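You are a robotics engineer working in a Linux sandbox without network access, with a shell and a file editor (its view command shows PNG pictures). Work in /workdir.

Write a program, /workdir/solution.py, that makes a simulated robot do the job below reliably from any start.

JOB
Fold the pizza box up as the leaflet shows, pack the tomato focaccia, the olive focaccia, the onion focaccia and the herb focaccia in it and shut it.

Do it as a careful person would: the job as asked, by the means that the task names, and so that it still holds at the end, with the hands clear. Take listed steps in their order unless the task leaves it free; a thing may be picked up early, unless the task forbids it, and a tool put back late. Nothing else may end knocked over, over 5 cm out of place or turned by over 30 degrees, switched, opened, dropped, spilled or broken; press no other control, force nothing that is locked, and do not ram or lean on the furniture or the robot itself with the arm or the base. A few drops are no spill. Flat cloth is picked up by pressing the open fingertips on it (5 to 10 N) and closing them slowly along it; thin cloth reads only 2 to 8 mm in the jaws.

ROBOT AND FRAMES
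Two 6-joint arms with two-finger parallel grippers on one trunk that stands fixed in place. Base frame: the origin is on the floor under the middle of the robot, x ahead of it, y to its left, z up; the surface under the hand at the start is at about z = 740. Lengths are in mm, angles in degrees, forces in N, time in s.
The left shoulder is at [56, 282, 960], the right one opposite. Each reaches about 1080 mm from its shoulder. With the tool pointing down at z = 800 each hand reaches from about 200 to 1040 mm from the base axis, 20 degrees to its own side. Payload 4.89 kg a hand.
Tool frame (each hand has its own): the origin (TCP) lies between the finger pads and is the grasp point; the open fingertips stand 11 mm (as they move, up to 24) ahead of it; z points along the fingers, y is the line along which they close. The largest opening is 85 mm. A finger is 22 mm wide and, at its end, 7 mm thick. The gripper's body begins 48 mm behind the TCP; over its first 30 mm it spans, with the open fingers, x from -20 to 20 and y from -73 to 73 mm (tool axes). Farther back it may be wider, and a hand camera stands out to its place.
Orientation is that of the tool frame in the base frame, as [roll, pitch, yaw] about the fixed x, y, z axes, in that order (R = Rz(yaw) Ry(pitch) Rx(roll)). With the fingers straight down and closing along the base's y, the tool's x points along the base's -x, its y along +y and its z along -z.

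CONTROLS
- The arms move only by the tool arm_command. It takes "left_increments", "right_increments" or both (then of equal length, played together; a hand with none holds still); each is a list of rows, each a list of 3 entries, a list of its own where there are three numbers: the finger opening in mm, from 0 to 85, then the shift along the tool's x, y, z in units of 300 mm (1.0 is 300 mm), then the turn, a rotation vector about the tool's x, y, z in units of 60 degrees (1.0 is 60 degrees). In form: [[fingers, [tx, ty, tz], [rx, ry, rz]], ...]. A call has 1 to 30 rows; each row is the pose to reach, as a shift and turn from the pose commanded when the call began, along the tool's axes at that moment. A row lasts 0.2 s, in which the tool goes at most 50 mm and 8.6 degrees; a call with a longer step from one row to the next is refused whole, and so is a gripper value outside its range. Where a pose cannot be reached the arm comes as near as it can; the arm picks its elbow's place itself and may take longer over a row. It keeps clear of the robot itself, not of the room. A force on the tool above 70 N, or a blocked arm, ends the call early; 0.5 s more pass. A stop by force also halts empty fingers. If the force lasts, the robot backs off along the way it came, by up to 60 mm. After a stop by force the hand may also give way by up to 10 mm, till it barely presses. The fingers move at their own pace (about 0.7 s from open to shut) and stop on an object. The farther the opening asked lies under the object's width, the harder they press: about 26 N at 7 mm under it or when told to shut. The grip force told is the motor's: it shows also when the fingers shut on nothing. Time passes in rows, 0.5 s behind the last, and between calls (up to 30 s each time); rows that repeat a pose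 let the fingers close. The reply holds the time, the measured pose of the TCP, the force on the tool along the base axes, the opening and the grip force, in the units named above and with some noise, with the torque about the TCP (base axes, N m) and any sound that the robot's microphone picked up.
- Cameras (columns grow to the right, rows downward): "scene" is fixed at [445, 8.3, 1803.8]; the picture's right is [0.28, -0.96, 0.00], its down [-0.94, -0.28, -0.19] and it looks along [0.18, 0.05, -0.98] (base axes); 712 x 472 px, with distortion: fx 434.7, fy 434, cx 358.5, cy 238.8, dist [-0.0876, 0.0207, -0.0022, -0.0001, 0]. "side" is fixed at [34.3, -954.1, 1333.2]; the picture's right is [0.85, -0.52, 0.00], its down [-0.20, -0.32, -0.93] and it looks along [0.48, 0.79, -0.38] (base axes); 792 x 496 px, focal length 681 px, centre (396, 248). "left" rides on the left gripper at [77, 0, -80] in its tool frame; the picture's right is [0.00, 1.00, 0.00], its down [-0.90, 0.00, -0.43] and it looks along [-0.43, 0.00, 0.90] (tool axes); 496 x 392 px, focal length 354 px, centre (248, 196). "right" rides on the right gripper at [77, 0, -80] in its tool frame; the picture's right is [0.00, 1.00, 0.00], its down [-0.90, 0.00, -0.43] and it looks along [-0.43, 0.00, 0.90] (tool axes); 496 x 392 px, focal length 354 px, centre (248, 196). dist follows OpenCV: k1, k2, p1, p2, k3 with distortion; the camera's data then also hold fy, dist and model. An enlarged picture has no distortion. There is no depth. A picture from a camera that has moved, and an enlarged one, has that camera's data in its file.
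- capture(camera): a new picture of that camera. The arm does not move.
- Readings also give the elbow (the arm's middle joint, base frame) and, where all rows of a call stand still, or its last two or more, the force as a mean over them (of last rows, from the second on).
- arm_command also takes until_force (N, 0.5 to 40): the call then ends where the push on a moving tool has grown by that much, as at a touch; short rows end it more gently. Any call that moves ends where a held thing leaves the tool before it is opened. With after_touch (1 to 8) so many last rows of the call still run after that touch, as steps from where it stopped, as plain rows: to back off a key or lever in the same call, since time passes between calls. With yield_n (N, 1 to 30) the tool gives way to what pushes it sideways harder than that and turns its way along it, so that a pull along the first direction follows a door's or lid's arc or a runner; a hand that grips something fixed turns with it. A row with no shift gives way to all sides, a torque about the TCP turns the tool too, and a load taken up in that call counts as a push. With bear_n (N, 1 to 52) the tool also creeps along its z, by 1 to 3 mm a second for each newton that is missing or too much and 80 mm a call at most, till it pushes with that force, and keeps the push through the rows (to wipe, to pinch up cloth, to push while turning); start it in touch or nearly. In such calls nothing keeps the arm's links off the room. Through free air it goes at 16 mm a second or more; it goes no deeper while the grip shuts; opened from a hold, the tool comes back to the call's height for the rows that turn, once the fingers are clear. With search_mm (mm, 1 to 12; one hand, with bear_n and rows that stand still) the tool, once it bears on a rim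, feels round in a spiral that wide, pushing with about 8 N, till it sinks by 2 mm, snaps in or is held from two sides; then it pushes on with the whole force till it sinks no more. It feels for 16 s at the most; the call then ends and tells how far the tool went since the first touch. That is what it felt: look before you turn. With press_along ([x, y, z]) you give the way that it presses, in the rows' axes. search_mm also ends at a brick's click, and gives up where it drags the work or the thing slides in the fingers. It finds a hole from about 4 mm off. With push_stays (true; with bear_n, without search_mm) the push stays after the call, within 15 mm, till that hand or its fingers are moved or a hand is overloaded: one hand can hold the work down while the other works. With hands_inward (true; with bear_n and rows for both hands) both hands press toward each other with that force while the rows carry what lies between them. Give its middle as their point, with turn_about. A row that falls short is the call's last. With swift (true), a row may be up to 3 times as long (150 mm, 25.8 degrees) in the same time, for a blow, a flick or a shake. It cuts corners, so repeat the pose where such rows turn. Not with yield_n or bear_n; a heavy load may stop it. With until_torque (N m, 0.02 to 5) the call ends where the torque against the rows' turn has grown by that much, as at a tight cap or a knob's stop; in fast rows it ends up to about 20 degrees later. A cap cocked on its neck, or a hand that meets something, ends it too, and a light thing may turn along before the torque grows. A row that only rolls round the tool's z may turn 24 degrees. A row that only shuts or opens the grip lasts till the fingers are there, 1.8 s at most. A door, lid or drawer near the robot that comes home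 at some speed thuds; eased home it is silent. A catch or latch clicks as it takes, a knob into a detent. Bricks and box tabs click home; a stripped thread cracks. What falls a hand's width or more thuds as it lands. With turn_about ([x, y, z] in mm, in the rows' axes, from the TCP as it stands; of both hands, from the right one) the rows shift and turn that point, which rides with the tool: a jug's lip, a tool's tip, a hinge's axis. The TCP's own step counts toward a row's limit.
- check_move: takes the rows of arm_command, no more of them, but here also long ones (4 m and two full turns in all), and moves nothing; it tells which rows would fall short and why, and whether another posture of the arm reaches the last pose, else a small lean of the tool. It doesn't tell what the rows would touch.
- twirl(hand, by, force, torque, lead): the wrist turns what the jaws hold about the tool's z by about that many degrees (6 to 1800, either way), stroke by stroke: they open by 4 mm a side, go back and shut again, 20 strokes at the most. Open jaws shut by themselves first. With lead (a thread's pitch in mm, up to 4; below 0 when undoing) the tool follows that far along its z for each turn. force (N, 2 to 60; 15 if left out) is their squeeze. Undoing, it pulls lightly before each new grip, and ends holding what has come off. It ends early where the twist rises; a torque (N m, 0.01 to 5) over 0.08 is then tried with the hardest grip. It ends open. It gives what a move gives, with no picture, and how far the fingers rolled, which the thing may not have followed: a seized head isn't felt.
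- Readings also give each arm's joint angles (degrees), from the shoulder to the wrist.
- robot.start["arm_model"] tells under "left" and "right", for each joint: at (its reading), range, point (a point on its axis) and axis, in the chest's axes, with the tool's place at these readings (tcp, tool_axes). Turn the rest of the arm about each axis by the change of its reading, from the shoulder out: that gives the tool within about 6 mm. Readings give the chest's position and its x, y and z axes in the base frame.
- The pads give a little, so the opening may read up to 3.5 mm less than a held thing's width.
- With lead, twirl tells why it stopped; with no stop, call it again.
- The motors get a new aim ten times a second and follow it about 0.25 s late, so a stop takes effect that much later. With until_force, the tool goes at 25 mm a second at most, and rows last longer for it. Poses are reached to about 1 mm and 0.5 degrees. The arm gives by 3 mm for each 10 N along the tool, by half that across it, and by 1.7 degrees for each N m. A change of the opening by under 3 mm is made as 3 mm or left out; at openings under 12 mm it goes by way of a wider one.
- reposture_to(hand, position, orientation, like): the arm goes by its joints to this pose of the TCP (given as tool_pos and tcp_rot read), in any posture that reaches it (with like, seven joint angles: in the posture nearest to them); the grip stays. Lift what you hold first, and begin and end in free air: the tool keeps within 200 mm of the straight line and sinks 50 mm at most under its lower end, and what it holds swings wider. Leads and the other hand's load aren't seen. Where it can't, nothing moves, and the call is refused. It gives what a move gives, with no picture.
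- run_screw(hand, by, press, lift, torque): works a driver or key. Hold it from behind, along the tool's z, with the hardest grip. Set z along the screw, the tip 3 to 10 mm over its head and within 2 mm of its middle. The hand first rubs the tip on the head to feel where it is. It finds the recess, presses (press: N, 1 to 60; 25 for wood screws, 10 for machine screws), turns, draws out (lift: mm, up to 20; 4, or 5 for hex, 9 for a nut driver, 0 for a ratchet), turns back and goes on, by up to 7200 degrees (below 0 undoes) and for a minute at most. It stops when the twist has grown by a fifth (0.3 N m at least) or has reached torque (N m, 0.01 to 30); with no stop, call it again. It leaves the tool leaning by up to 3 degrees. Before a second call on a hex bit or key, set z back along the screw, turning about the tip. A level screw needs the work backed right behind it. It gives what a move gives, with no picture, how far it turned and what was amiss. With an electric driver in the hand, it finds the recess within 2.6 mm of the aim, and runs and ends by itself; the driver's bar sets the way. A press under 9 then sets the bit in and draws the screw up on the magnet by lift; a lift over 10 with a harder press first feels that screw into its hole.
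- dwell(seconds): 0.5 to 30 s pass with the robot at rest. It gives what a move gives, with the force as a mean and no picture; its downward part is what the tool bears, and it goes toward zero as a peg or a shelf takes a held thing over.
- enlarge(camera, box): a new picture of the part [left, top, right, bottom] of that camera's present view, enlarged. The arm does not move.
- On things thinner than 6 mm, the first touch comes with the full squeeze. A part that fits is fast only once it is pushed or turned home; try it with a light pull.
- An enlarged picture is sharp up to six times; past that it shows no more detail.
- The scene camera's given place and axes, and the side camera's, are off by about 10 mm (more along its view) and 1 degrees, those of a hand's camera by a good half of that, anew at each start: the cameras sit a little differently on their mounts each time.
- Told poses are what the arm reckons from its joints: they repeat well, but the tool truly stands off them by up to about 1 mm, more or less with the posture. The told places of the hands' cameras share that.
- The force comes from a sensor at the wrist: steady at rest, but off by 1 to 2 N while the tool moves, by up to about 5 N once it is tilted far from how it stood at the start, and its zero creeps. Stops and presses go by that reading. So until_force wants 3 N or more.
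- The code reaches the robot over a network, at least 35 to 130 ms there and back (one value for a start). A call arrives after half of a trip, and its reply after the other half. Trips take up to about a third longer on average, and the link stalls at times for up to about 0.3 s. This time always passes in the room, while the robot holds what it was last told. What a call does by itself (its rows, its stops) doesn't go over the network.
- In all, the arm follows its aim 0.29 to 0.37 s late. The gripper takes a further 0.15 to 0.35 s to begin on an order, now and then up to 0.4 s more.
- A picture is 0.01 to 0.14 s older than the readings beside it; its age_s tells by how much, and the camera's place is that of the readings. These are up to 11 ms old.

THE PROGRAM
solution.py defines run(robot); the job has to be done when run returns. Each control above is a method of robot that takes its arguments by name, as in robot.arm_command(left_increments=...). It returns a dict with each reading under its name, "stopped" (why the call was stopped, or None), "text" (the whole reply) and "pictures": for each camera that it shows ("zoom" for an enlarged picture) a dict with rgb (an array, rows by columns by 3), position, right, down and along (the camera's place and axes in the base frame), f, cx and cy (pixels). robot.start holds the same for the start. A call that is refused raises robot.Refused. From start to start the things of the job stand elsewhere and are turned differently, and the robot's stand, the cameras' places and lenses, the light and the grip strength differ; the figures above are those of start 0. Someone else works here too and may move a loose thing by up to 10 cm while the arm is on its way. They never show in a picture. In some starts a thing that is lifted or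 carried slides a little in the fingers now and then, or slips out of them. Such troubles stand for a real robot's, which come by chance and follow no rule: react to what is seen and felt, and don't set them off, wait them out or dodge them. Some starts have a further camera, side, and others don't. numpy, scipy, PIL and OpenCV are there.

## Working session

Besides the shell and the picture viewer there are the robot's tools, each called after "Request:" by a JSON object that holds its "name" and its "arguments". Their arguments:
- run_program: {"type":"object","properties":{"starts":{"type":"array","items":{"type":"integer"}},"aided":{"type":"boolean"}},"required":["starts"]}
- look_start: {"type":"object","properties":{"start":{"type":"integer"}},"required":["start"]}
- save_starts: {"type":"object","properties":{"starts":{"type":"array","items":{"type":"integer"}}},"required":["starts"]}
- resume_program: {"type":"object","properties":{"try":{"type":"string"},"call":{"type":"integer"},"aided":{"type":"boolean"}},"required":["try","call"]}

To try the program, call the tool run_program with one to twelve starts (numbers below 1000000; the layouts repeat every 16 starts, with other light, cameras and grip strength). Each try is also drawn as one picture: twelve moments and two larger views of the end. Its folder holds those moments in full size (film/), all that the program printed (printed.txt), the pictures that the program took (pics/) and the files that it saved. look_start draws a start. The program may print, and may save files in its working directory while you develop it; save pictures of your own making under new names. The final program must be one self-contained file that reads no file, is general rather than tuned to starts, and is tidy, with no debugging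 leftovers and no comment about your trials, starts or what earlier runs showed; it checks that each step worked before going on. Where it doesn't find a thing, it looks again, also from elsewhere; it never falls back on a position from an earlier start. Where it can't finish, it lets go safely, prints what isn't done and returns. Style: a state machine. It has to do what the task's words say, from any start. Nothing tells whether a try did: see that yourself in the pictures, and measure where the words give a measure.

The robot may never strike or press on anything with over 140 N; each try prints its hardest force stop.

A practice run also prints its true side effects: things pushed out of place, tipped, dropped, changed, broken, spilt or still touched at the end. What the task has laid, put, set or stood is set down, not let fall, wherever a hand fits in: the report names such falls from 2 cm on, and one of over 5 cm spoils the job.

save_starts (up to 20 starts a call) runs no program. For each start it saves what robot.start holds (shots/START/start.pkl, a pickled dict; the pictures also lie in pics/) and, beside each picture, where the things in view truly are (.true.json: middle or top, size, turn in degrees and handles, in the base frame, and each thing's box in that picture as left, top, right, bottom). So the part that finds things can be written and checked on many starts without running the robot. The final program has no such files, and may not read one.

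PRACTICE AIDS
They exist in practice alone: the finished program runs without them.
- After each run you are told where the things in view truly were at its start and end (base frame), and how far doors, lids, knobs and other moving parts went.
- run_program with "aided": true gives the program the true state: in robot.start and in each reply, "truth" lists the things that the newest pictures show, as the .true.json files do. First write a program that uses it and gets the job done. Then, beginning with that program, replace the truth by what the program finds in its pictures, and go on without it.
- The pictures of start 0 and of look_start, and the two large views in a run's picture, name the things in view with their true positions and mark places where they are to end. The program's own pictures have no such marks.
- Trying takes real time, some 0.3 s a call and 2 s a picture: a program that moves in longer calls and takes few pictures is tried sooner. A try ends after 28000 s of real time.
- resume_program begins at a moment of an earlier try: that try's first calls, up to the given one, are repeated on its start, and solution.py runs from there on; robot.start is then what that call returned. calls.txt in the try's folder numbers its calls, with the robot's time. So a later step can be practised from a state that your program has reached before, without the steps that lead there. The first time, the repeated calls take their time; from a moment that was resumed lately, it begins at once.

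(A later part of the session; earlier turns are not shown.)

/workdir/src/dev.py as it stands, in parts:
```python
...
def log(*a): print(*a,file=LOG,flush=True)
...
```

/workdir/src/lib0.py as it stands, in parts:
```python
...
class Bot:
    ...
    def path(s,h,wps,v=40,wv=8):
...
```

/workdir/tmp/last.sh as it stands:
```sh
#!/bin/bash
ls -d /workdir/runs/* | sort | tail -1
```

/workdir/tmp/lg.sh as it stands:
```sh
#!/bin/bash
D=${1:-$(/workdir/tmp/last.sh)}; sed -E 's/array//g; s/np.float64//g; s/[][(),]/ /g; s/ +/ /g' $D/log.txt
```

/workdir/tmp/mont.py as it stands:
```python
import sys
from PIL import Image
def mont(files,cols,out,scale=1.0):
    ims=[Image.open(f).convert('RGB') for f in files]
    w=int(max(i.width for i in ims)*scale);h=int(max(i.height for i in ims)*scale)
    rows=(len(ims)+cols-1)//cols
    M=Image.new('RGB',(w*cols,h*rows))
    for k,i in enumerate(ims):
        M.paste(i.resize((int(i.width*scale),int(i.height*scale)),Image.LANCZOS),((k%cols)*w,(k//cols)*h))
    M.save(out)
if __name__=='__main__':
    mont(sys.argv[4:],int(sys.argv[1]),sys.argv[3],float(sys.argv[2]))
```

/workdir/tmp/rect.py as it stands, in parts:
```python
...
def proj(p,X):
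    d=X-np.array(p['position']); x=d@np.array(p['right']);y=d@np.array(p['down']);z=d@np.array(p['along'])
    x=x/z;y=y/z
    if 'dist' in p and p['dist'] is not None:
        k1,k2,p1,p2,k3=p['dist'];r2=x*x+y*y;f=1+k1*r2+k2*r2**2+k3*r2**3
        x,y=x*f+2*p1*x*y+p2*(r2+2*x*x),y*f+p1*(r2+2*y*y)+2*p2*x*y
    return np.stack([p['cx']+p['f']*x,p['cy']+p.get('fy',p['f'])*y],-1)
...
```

View /workdir/tmp/m.png

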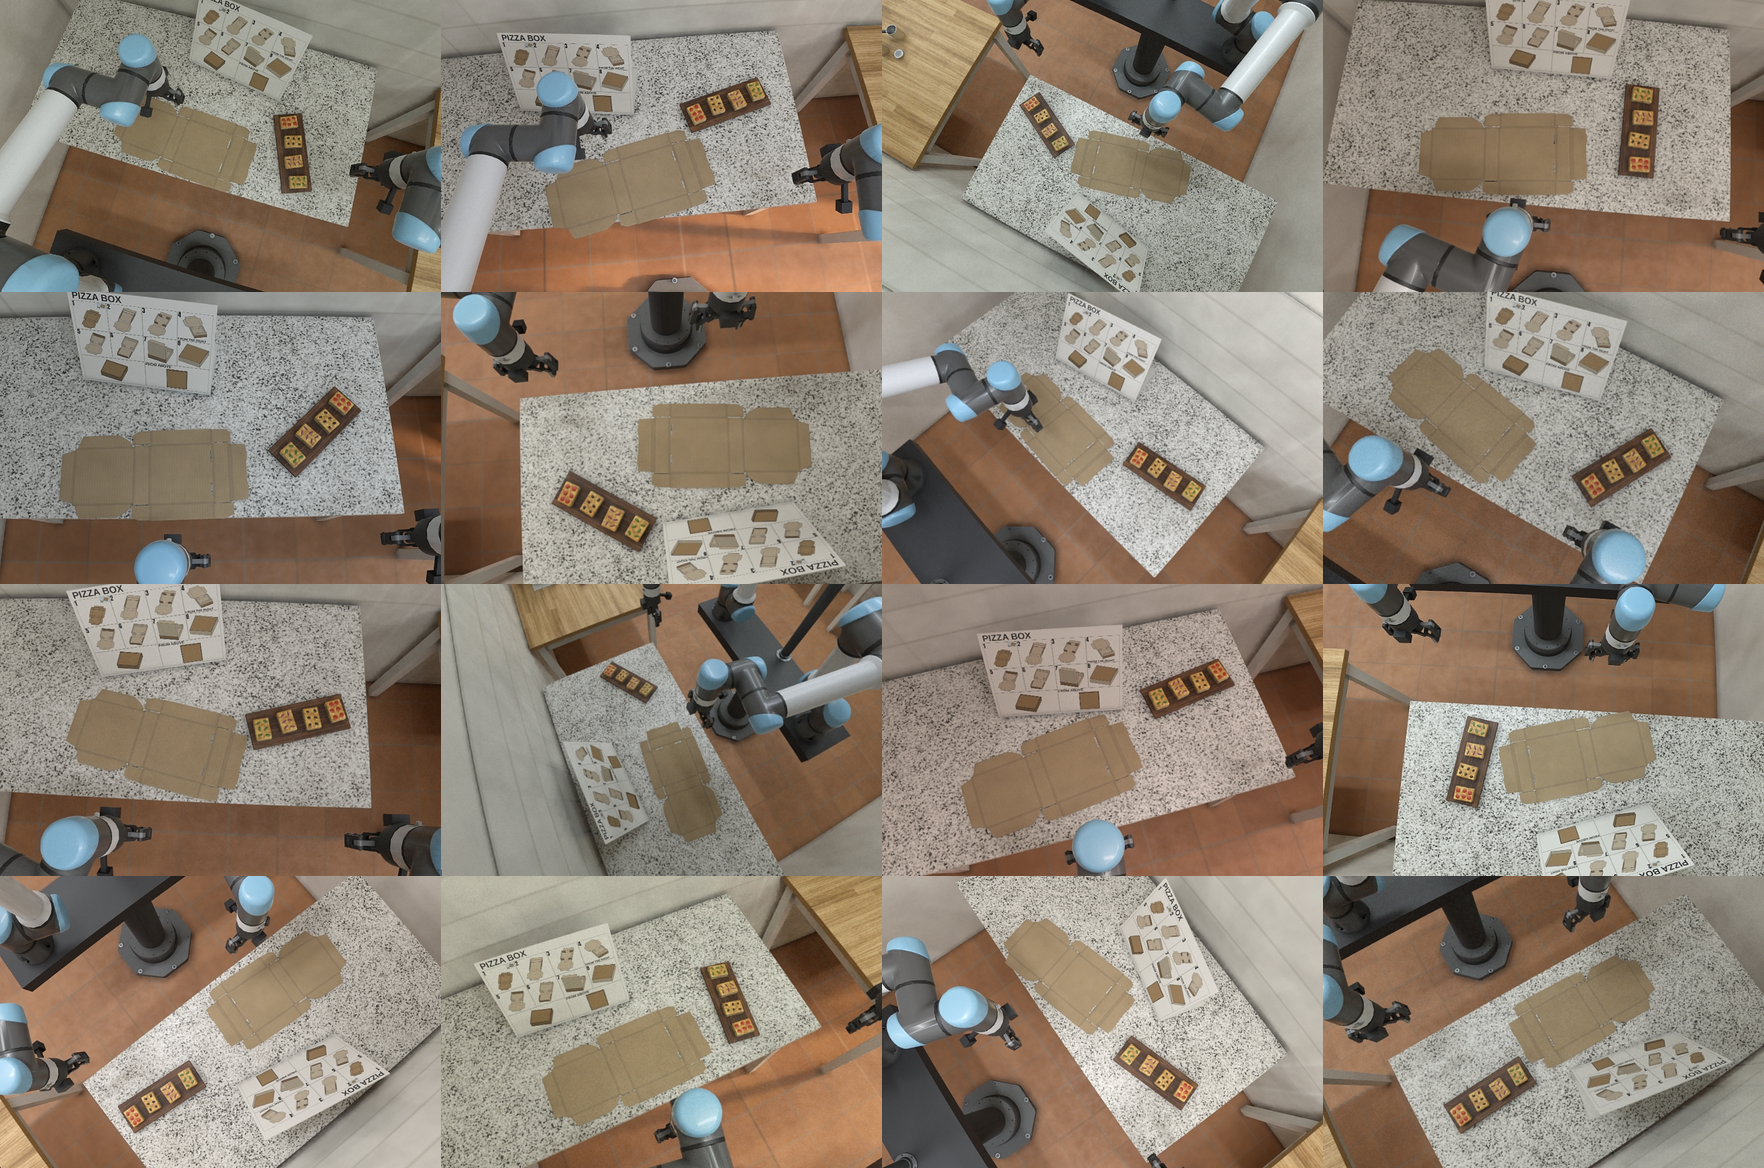

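```bash
cd /workdir && cat > tmp/lay.py <<'EOF'
import json,glob,pickle,numpy as np
np.set_printoptions(precision=0,suppress=True,linewidth=200)
for i in range(16):
    T={}
    for f in glob.glob(f'shots/{i}/pics/*.true.json'):
        for t in json.load(open(f))['things']: T[t['name']]=t
    st=pickle.load(open(f'shots/{i}/start.pkl','rb'))
    b=T['pizza box']
    print(i,'box',b['centre'],b['yaw'],b['size'],[ (n[:3],*map(int,T[n+' focaccia']['centre'][:2]),int(T[n+' focaccia']['yaw'])) for n in('tomato','olive','onion','herb') if n+' focaccia' in T],list(st['pictures']),np.array(st['left_tool_pos']),np.array(st['right_tool_pos']))
print([n for n in T])
print({k:v for k,v in st['pictures']['left'].items() if k!='rgb'})
print({k:v for k,v in st['pictures']['scene'].items() if k!='rgb'})
for i in range(16):
    st=pickle.load(open(f'shots/{i}/start.pkl','rb'))
    print(i,[(k,p['rgb'].shape[:2],round(p['f']),'dist' in p) for k,p in st['pictures'].items()],np.array(st['pictures']['scene']['position']))
EOF
python3 tmp/lay.py
```

```text
0 box [623.0, 130.0, 741.0] -4.0 [183.0, 193.0, 3.0] [('tom', 816, -169, 113), ('oli', 744, -205, 107), ('oni', 666, -225, 113), ('her', 594, -261, 107)] ['scene', 'right', 'left', 'side'] [698. 268. 998.] [ 615. -370. 1072.]
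1 box [621.0, 51.0, 741.0] 12.0 [183.0, 193.0, 3.0] [('tom', 831, -122, -161), ('oli', 860, -196, -167), ('oni', 874, -276, -161), ('her', 903, -351, -167)] ['scene', 'right', 'left', 'side'] [698. 221. 984.] [ 506. -349. 1063.]
2 box [837.0, 134.0, 741.0] 15.0 [183.0, 193.0, 3.0] [('tom', 765, -355, -25), ('oli', 795, -280, -31), ('oni', 840, -214, -25), ('her', 871, -139, -31)] ['scene', 'right', 'left', 'side'] [676. 166. 992.] [ 601. -383.  996.]
3 box [750.0, 148.0, 741.0] 5.0 [183.0, 193.0, 3.0] [('tom', 744, -224, -89), ('oli', 824, -218, -95), ('oni', 904, -229, -89), ('her', 984, -223, -95)] ['scene', 'right', 'left', 'side'] [ 545.  132. 1027.] [ 559. -395. 1074.]
4 box [764.0, 229.0, 741.0] 1.0 [183.0, 193.0, 3.0] [('tom', 983, -279, 46), ('oli', 923, -226, 40), ('oni', 874, -161, 46), ('her', 814, -108, 40)] ['scene', 'right', 'left', 'side'] [518. 216. 979.] [ 552. -292. 1015.]
5 box [792.0, 42.0, 741.0] -5.0 [183.0, 193.0, 3.0] [('tom', 918, -383, -30), ('oli', 954, -311, -36), ('oni', 1004, -248, -30), ('her', 1040, -177, -36)] ['scene', 'right', 'left', 'side'] [ 554.   82. 1070.] [ 607. -393.  995.]
6 box [627.0, 121.0, 741.0] -3.0 [183.0, 193.0, 3.0] [('tom', 767, -153, -168), ('oli', 787, -231, -174), ('oni', 792, -311, -168), ('her', 812, -389, -174)] ['scene', 'right', 'left', 'side'] [ 535.  168. 1000.] [ 364. -660.  977.]
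7 box [773.0, 162.0, 741.0] -11.0 [183.0, 193.0, 3.0] [('tom', 780, -275, -117), ('oli', 853, -308, -123), ('oni', 918, -355, -117), ('her', 991, -389, -123)] ['scene', 'right', 'left', 'side'] [ 551.  104. 1019.] [ 608. -314. 1060.]
8 box [797.0, -2.0, 741.0] -12.0 [183.0, 193.0, 3.0] [('tom', 930, -487, 18), ('oli', 902, -411, 12), ('oni', 889, -332, 18), ('her', 861, -257, 12)] ['scene', 'right', 'left', 'side'] [554.  79. 996.] [ 563. -460. 1074.]
9 box [741.0, 265.0, 741.0] -7.0 [183.0, 193.0, 3.0] [('tom', 837, -354, 35), ('oli', 788, -290, 29), ('oni', 753, -218, 35), ('her', 704, -154, 29)] ['scene', 'right', 'left', 'side'] [ 618.  193. 1055.] [ 547. -376.  995.]
10 box [800.0, 233.0, 741.0] 7.0 [183.0, 193.0, 3.0] [('tom', 999, -326, 13), ('oli', 978, -249, 7), ('oni', 973, -169, 13), ('her', 951, -91, 7)] ['scene', 'right', 'left', 'side'] [ 514.  225. 1022.] [ 591. -325. 1016.]
11 box [822.0, 68.0, 741.0] 14.0 [183.0, 193.0, 3.0] [('tom', 964, -252, 84), ('oli', 884, -247, 78), ('oni', 806, -226, 84), ('her', 726, -221, 78)] ['scene', 'right', 'left', 'side'] [ 525.  197. 1002.] [ 504. -355. 1028.]
12 box [752.0, 133.0, 741.0] -4.0 [183.0, 193.0, 3.0] [('tom', 800, -509, -2), ('oli', 799, -429, -8), ('oni', 814, -350, -2), ('her', 814, -270, -8)] ['scene', 'right', 'left', 'side'] [597. 156. 995.] [ 590. -486. 1012.]
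13 box [802.0, 164.0, 741.0] 0.0 [183.0, 193.0, 3.0] [('tom', 747, -171, -96), ('oli', 827, -175, -102), ('oni', 905, -196, -96), ('her', 985, -200, -102)] ['scene', 'right', 'left', 'side'] [ 527.  191. 1011.] [ 551. -338. 1069.]
14 box [823.0, 194.0, 741.0] 16.0 [183.0, 193.0, 3.0] [('tom', 895, -360, 21), ('oli', 863, -286, 15), ('oni', 846, -208, 21), ('her', 814, -134, 15)] ['scene', 'right', 'left', 'side'] [ 546.  125. 1074.] [ 668. -455. 1026.]
15 box [835.0, 98.0, 741.0] -2.0 [183.0, 193.0, 3.0] [('tom', 944, -401, 6), ('oli', 932, -322, 0), ('oni', 936, -242, 6), ('her', 925, -162, 0)] ['scene', 'right', 'left', 'side'] [ 652.  250. 1024.] [ 672. -376. 1075.]
['pizza box', 'tomato focaccia', 'pizza box inside', 'olive focaccia', 'onion focaccia', 'herb focaccia', 'pizza box left back ear', 'pizza box left lid wing', 'pizza box left side', 'pizza box back wall', 'pizza box lid', 'pizza box lid flap', 'pizza box left front ear', 'pizza box right back ear', 'pizza box right lid wing', 'pizza box front wall']
{'position': array([ 574.,  250., 1103.]), 'right': array([-0.,  1., -0.]), 'down': array([1., 0., 0.]), 'along': array([ 0., -0., -1.]), 'f': 354.1, 'cx': 248.0, 'cy': 196.0, 'age_s': 0.026}
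{'position': array([ 996., -120., 1820.]), 'right': array([1., 1., 0.]), 'down': array([ 1., -1., -0.]), 'along': array([-0.,  0., -1.]), 'f': 481.0, 'cx': 358.5, 'cy': 238.8, 'fy': 480.2, 'dist': array([-0.,  0., -0., -0.,  0.]), 'model': 'radial', 'age_s': 0.064}
0 [('scene', (472, 712), 435, True), ('right', (392, 496), 354, False), ('left', (392, 496), 354, False), ('side', (496, 792), 681, False)] [ 445.    8. 1804.]
1 [('scene', (472, 712), 527, True), ('right', (392, 496), 354, False), ('left', (392, 496), 354, False), ('side', (496, 792), 595, False)] [ 382.   36. 1838.]
2 [('scene', (472, 712), 372, True), ('right', (392, 496), 354, False), ('left', (392, 496), 354, False), ('side', (496, 792), 582, False)] [ 903.  101. 1850.]
3 [('scene', (472, 712), 538, True), ('right', (392, 496), 354, False), ('left', (392, 496), 354, False), ('side', (496, 792), 681, False)] [ 592.   73. 1863.]
4 [('scene', (472, 712), 588, True), ('right', (392, 496), 354, False), ('left', (392, 496), 354, False), ('side', (496, 792), 681, False)] [ 535.  139. 1852.]
5 [('scene', (472, 712), 528, True), ('right', (392, 496), 354, False), ('left', (392, 496), 354, False), ('side', (496, 792), 681, False)] [ 950.  -74. 1805.]
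6 [('scene', (472, 712), 503, True), ('right', (392, 496), 354, False), ('left', (392, 496), 354, False), ('side', (496, 792), 681, False)] [ 418. -313. 1946.]
7 [('scene', (472, 712), 554, True), ('right', (392, 496), 354, False), ('left', (392, 496), 354, False), ('side', (496, 792), 681, False)] [ 579. -184. 1860.]
8 [('scene', (472, 712), 546, True), ('right', (392, 496), 354, False), ('left', (392, 496), 354, False), ('side', (496, 792), 638, False)] [ 616. -155. 1816.]
9 [('scene', (472, 712), 368, True), ('right', (392, 496), 354, False), ('left', (392, 496), 354, False), ('side', (496, 792), 675, False)] [ 886.  432. 1848.]
10 [('scene', (472, 712), 571, True), ('right', (392, 496), 354, False), ('left', (392, 496), 354, False), ('side', (496, 792), 681, False)] [ 475.  234. 1868.]
11 [('scene', (472, 712), 483, True), ('right', (392, 496), 354, False), ('left', (392, 496), 354, False), ('side', (496, 792), 681, False)] [ 869.   37. 1845.]
12 [('scene', (472, 712), 489, True), ('right', (392, 496), 354, False), ('left', (392, 496), 354, False), ('side', (496, 792), 681, False)] [ 820. -127. 1896.]
13 [('scene', (472, 712), 517, True), ('right', (392, 496), 354, False), ('left', (392, 496), 354, False), ('side', (496, 792), 681, False)] [ 496.  275. 1803.]
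14 [('scene', (472, 712), 485, True), ('right', (392, 496), 354, False), ('left', (392, 496), 354, False), ('side', (496, 792), 556, False)] [ 701. -122. 1894.]
15 [('scene', (472, 712), 481, True), ('right', (392, 496), 354, False), ('left', (392, 496), 354, False), ('side', (496, 792), 681, False)] [ 996. -120. 1820.]
```

```bash
cd /workdir && for r in 021 022 023 024; do echo == $r; tmp/lg.sh runs/${r}_start0 | tail -28 | cut -c1-170; done; tail -5 runs/030_start0/calls.txt | cut -c1-200; ls runs/030_start0
```

```text
== 021
#8 held | nB=88 nS=79 fS=78 fB=87 fF=84 nF=84 | | box 0. 0. 0.0
#15 edge 0.6 3.9 -0.2 | | R 0.6 -201.1 -0.2 F -1.4 -20.4 9.4 | box -0. 1. 0.0
#18 pried | FW=12 WT=21 IW=14 | R 0.7 -184.3 47.3 F 1.4 -6.9 1.2 | box -0. 1. 0.0
#22 up | FW=0 WT=4 IW=-1 | R 0.1 -101.3 84.8 F 0.3 -0.1 -0.5 | box 1. 1. -0.6 shot 0
#29 open | | R 0.2 -125.6 79.9 F 0.3 0.2 0.2 | box 1. 1. -0.6 shot 1
#33 roll -83 82 | | R -0.2 -101.2 73.6 F 0.2 -0.6 0.4 | box 1. 1. -0.6 shot 2
#37 roll -65 63 | | R -0.4 -83.3 54.4 F -0.1 -0.1 0.5 | box 1. 1. -0.6 shot 3
#41 roll -62 51 | | R -0.3 -80.3 42.8 F 0.3 0. 0.2 | box 1. 1. -0.6 shot 4
#45 down 40 | | R -0.6 -80.4 34. F 0.1 -0.2 -0.2 | box 1. 1. -0.6 shot 5
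#49 down 30 | | R 0.1 -80.4 27. F 0.1 0.1 0.1 | box 1. 1. -0.6 shot 6
#53 down 22 | | R 0.6 -80.2 22.2 F 0.2 0.2 0. | box 1. 1. -0.6 shot 7
#58 pinch 28 27.9 0.1 | | R -0.3 -84.5 19.7 F 0.5 0.2 -0.6 | box 1. 1. -0.6 shot 8
#63 pinch 21 20.7 0.1 | | R -0. -87.6 19.8 F 0.5 0.1 -0.3 | box 1. 1. -0.6 shot 9
#68 pinch 16 15.9 0.0 | | R -0.4 -90.6 20.5 F 0.1 0.2 -0.9 | box 1. 1. -0.6 shot 10
#73 pinch 12 12.0 0.0 | | R -0.2 -92.2 20.1 F 0.1 0.1 -0.5 | box 1. 1. -0.6 shot 11
== 022
#9 edge 1. 3.9 -0.2 | fB=87 nB=88 fS=78 nS=79 fF=84 nF=84 | R 1. -201.1 -0.2 F -1.4 -20. 9.3 | box -0. 1. 0.0
#12 pried | WT=4 IW=-2 | R 0.3 -122.8 95.6 F -0.2 -0.3 -1. | box 1. 1. 0.0
#18 edge 1. 4. -0.4 | | R 1. -201. -0.4 F -1.1 -21. 9.5 | box 0.9 2. -0.6
#21 pried | FW=66 WT=16 IW=7 | R -0.1 -122.8 96. F -0.3 -1.6 -1.1 | box 0.9 2. -0.6
#28 edge 0.6 18.1 0.5 | FW=-0 WT=65 IW=16 | R 0.6 -186.9 0.5 F -1.9 -5.3 11.3 | box 0.9 2. -0.6
#30 pried | | R 0.6 -186.9 0.5 F -1.9 -5.3 11.3 | box 0.9 2. -0.6
#33 up | FW=12 WT=32 IW=5 | R -0.4 -212.8 4.1 F -0.5 0.5 -0.7 | box 0.9 2. -0.6 shot 0
#37 open | | R -0. -223.6 33.4 F 0.2 0.4 -0.6 | box 0.9 2. -0.6 shot 1
#41 roll -135 68 | FW=27 WT=58 IW=11 | R -0.2 -153.8 60. F 1. -2.3 2.1 | box 0.9 2. -0.6 shot 2
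#45 roll -83 78 | nF=85 FW=70 WT=56 | R -0.5 -101.6 69.7 F 1.1 -2.6 1.5 | box 0.9 2. -0.6 shot 3
#49 roll -65 62 | fS=80 nS=80 fF=98 nF=96 FW=84 WT=63 IW=15 | R -0.4 -82.5 55.6 F 0.4 -1.9 5. | box 0.9 2. -0.6 shot 4
#53 roll -62 51 | fS=84 nS=85 fF=104 nF=102 FW=88 WT=71 IW=17 | R -0.2 -78.7 45.9 F 0.3 0.2 7.5 | box 0.9 2. -0.6 shot 5
 STOP stopped in row 2 right hand : the held thing left the tool; the commanded pose is now the measured one
#58 down 40 | fS=91 nS=91 fF=100 nF=96 FW=88 WT=91 IW=15 | R -0.3 -79.6 36.7 F -0.7 1. 5. | box 0.9 2. -0.6 shot 6
#62 down 30 | fF=98 nF=95 WT=88 IW=27 | R 0.1 -78.8 35.2 F -2.6 0.9 15.7 | box 0.9 2. -0.6 shot 7
#66 down 22 | fS=90 fF=90 nF=90 WT=97 IW=37 | R -0. -80. 24.1 F 0.8 1. 3.1 | box 1.9 2.1 -0.6 shot 8
#71 pinch 26 27.3 2.5 | IW=50 | R -0.3 -84.2 21.3 F -0.4 2.8 1.8 | box 1.9 2.1 -0.6 shot 9
#76 pinch 18 20.1 6.6 | IW=62 | R -0. -87.3 21. F -0.3 7.9 -0.5 | box 1.9 2.1 -0.6 shot 10
#81 pinch 12 19.2 23.3 | nS=90 WT=93 IW=67 | R -0.3 -88.1 20.9 F 0.6 12.7 -0.9 | box 2. 1.1 -0.6 shot 11
== 023
#6 open 27.6 0.9 | WT=94 IW=62 FW=88 nF=90 fF=90 fB=87 nB=88 fS=90 nS=90 | R 0.3 -89.9 19.7 F 0. 2.1 1.4 | box 0. 0. 0.0
#9 low 27.9 1.9 | WT=95 IW=64 | R 0.5 -89.1 10.1 F 0.3 3.9 4.4 | box 0. 0. 0.0
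#12 14 18.9 14.2 | WT=78 IW=89 FW=89 fS=89 nS=89 | R 0.5 -89.4 9.9 F -2.1 0.5 6.5 | box 0. 0. 0.0
#15 0 13.2 17.8 | WT=68 IW=107 FW=90 fF=91 | R 0.5 -91.5 9.9 F -0.3 -6. 8.1 | box 0. 0. 0.0
#19 pull 9.3 26.2 | WT=71 IW=109 fF=90 | R 0.7 -93.7 9.9 F -0.5 -0.9 4.8 | box 0. 0. 0.0
#22 open 30.3 0.1 | WT=75 IW=104 FW=90 | R 0.7 -93.8 10.6 F 0. 0. -0.4 | box 0. 0. 0.0
#25 up | WT=76 IW=103 | | box 0. 0. 0.0 shot 0
== 024
right_tool_pos: 589.6 38.0 773.2 
right_tcp_rot: -178.7 -0.4 177.7 
right_ft_force: -1.8 -11.4 6.8 
right_mean force: -2.52 -6.35 6.48 
right_ft_torque: -0.01 0.12 0.04 
right_width: 9.3
right_gripper_force: 23.1
right_joint angles: 30.1 43.6 0.0 86.3 128.8 90.9 32.4 
right_elbow: 310.0 -267.1 1267.8 
right joints allow a turn about the tool's z of: 140.0 -200.0 
chest position: -0.8 -0.5 960.0 
chest axes: 1.0 0.0 0.001 0.0 1.0 0.0005 -0.001 -0.0005 1.0 
#9 0 9.3 23.1 | WT=71 IW=109 FW=90 | R 0.2 -93.6 9.2 F -1.3 -11.5 6.8 | box 0. 0. 0.0
 KEY right_mean force -3.03 -1.56 6.33 
#13 pull 9.3 22.7 | | R 0.2 -93.6 9.2 F -2.9 -1.5 5.8 | box 0. 0. 0.0
 KEY right_mean force -0.16 0.49 -0.08 
#16 open 30.3 0.1 | WT=76 IW=103 FW=90 | R 0.2 -93.6 9.9 F 0.4 0.3 -0.4 | box 0. 0. 0.0
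 KEY right_mean force -0.11 0.38 -0.1 
#22 press 50 | WT=80 IW=99 | R 0.3 -92.4 51.6 F -0.8 -0.7 2.9 | box 0. 0. 0.0
 TEXT heard: click click
 KEY heard click click
#25 press 47 | | R 0.4 -92.4 51.4 F -3.8 -0.5 9.4 | box 0. 0. 0.0
#28 press 44 | WT=81 | R 0.3 -91.9 51.2 F -3.1 -0.8 15.2 | box 0. 0. 0.0
#31 press 41 | WT=84 IW=95 FW=90 | R 0.4 -91.4 50.6 F -4.4 -1.3 21.2 | box 0. 0. 0.0
#34 press 38 | WT=88 IW=92 | R 0.5 -91.1 50.2 F -5.2 -1.5 25.3 | box 0. 0. 0.0
#37 up | FW=89 | R 0.5 -92.7 57.9 F 0.7 -0.4 -0.7 | box 0. 0. 0.0
 KEY right_mean force 0.19 -0.08 -0.73 
#40 later | | R 0. -92.9 57.5 F 0.9 -0.4 -1. | box 0. 0. 0.0
399 492.4 s dwell
400 492.5 s enlarge
401 492.8 s capture
402 492.9 s capture
403 501.6 s dwell
calls.txt
film
film.png
log.txt
pics
printed.txt
shot00.png
shot01.png
shot02.png
shot03.png
shot04.png
shot05.png
shot06.png
shot07.png
shot08.png
shot09.png
shot10.png
shot11.png
shot12.png
solution.py
```

```bash
cd /workdir
cat > tmp/col.py <<'EOF'
import sys,json,glob,pickle,numpy as np,cv2
sys.path.insert(0,'tmp'); from rect import proj
from scipy.spatial.transform import Rotation as Rot
np.set_printoptions(precision=2,suppress=True,linewidth=200)
def samp(p,X):
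    uv=proj(p,X).astype(np.float32)-0.5;H,W=p['rgb'].shape[:2]
    ok=(uv[:,0]>0)&(uv[:,0]<W-1)&(uv[:,1]>0)&(uv[:,1]<H-1)
    im=cv2.GaussianBlur(p['rgb'].astype(np.float32),(0,0),1.2)
    v=cv2.remap(im,uv[None,ok,0],uv[None,ok,1],cv2.INTER_LINEAR)[0]+2
    return v
def ch(v): return np.array([np.median(np.log(v[:,0]/v[:,1])),np.median(np.log(v[:,1]/v[:,2])),np.median(np.log(v[:,1]))])
rng=np.random.default_rng(0)
for i in range(16):
    T={}
    for f in glob.glob(f'shots/{i}/pics/*.true.json'):
        for t in json.load(open(f))['things']: T[t['name']]=t
    st=pickle.load(open(f'shots/{i}/start.pkl','rb')); p=st['pictures']['scene']
    def box(t,r,z): return (rng.uniform(-1,1,(300,3))*[*r,0])@Rot.from_euler('z',t['yaw'],degrees=True).as_matrix().T+[*t['centre'][:2],z]
    b=T['pizza box']
    g=ch(samp(p,rng.uniform(0,1,(900,3))*[300,300,0]+[650,-450,740]))
    fl=ch(samp(p,rng.uniform(0,1,(900,3))*[60,400,0]+[380,-300,740]))
    c=ch(samp(p,box(b,(80,80),743)))
    fo=ch(samp(p,box(T['olive focaccia'],(28,18),771)))
    o=T['olive focaccia']; d=Rot.from_euler('z',o['yaw'],degrees=True).as_matrix()[:,0]
    bo=ch(samp(p,np.array([*o['centre'][:2],750])+np.outer(rng.choice([-1,1],50)*rng.uniform(44,52,50),d)))
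    print(i,'granite',g,'card',c-g,'floor',fl-g,'foc',fo-g,'board',bo-g)
EOF
python3 tmp/col.py; python3 tmp/mont.py 4 0.8 tmp/m.png runs/031_start0/hand*.png shots/{1,6,9}/pics/000_left.png
```

```text
0 granite [-0.    0.08  4.96] card [ 0.11  0.2  -0.12] floor [ 0.28  0.23 -0.48] foc [ 0.22  0.48 -0.23] board [ 0.2   0.14 -0.8 ]
1 granite [0.02 0.04 5.02] card [ 0.12  0.19 -0.15] floor [ 0.37  0.28 -0.33] foc [ 0.22  0.48 -0.21] board [ 0.29  0.22 -0.89]
2 granite [-0.02  0.04  5.08] card [ 0.12  0.2  -0.19] floor [ 0.    0.   -0.53] foc [ 0.19  0.34 -0.16] board [ 0.2   0.18 -0.49]
3 granite [0.06 0.08 4.99] card [ 0.12  0.2  -0.2 ] floor [ 0.28  0.21 -0.38] foc [ 0.21  0.45 -0.21] board [ 0.23  0.36 -0.43]
4 granite [-0.02  0.01  5.08] card [ 0.12  0.19 -0.3 ] floor [ 0.29  0.21 -0.5 ] foc [ 0.27  0.34 -0.9 ] board [ 0.21  0.45 -0.36]
5 granite [0.01 0.06 5.15] card [ 0.13  0.21 -0.31] floor [ 0.05  0.02 -0.71] foc [ 0.24  0.41 -0.34] board [ 0.19  0.19 -0.53]
6 granite [0.01 0.03 5.11] card [ 0.12  0.19 -0.17] floor [ 0.3   0.23 -0.49] foc [ 0.22  0.46 -0.2 ] board [ 0.26  0.2  -0.7 ]
7 granite [0.01 0.05 4.97] card [ 0.12  0.19 -0.15] floor [ 0.29  0.23 -0.43] foc [ 0.23  0.42 -0.27] board [ 0.06  0.03 -0.19]
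8 granite [0.03 0.05 4.96] card [ 0.12  0.2  -0.15] floor [ 0.3   0.25 -0.47] foc [ 0.22  0.46 -0.28] board [ 0.29  0.21 -0.83]
9 granite [-0.    0.04  4.94] card [ 0.13  0.22 -0.29] floor [ 0.06  0.09 -0.26] foc [ 0.21  0.38 -0.3 ] board [ 0.11  0.08 -0.48]
10 granite [0.09 0.06 5.09] card [ 0.12  0.19 -0.3 ] floor [ 0.28  0.2  -0.46] foc [ 0.23  0.49 -0.31] board [ 0.19  0.26 -0.8 ]
11 granite [-0.02  0.03  5.24] card [ 0.12  0.2  -0.28] floor [ 0.07  0.04 -0.62] foc [ 0.2   0.37 -0.24] board [ 0.18  0.09 -0.77]
12 granite [0.03 0.04 5.22] card [ 0.12  0.19 -0.23] floor [ 0.23  0.17 -0.56] foc [ 0.19  0.36 -0.19] board [ 0.2   0.14 -0.69]
13 granite [0.01 0.09 5.19] card [ 0.12  0.21 -0.26] floor [ 0.33  0.27 -0.35] foc [ 0.21  0.47 -0.25] board [ 0.24  0.24 -1.  ]
14 granite [0.02 0.05 5.24] card [ 0.12  0.19 -0.22] floor [ 0.25  0.18 -0.49] foc [ 0.19  0.4  -0.17] board [ 0.23  0.14 -0.82]
15 granite [0.   0.04 5.13] card [ 0.12  0.2  -0.26] floor [ 0.02  0.01 -0.81] foc [ 0.19  0.36 -0.48] board [ 0.2   0.14 -0.53]
```

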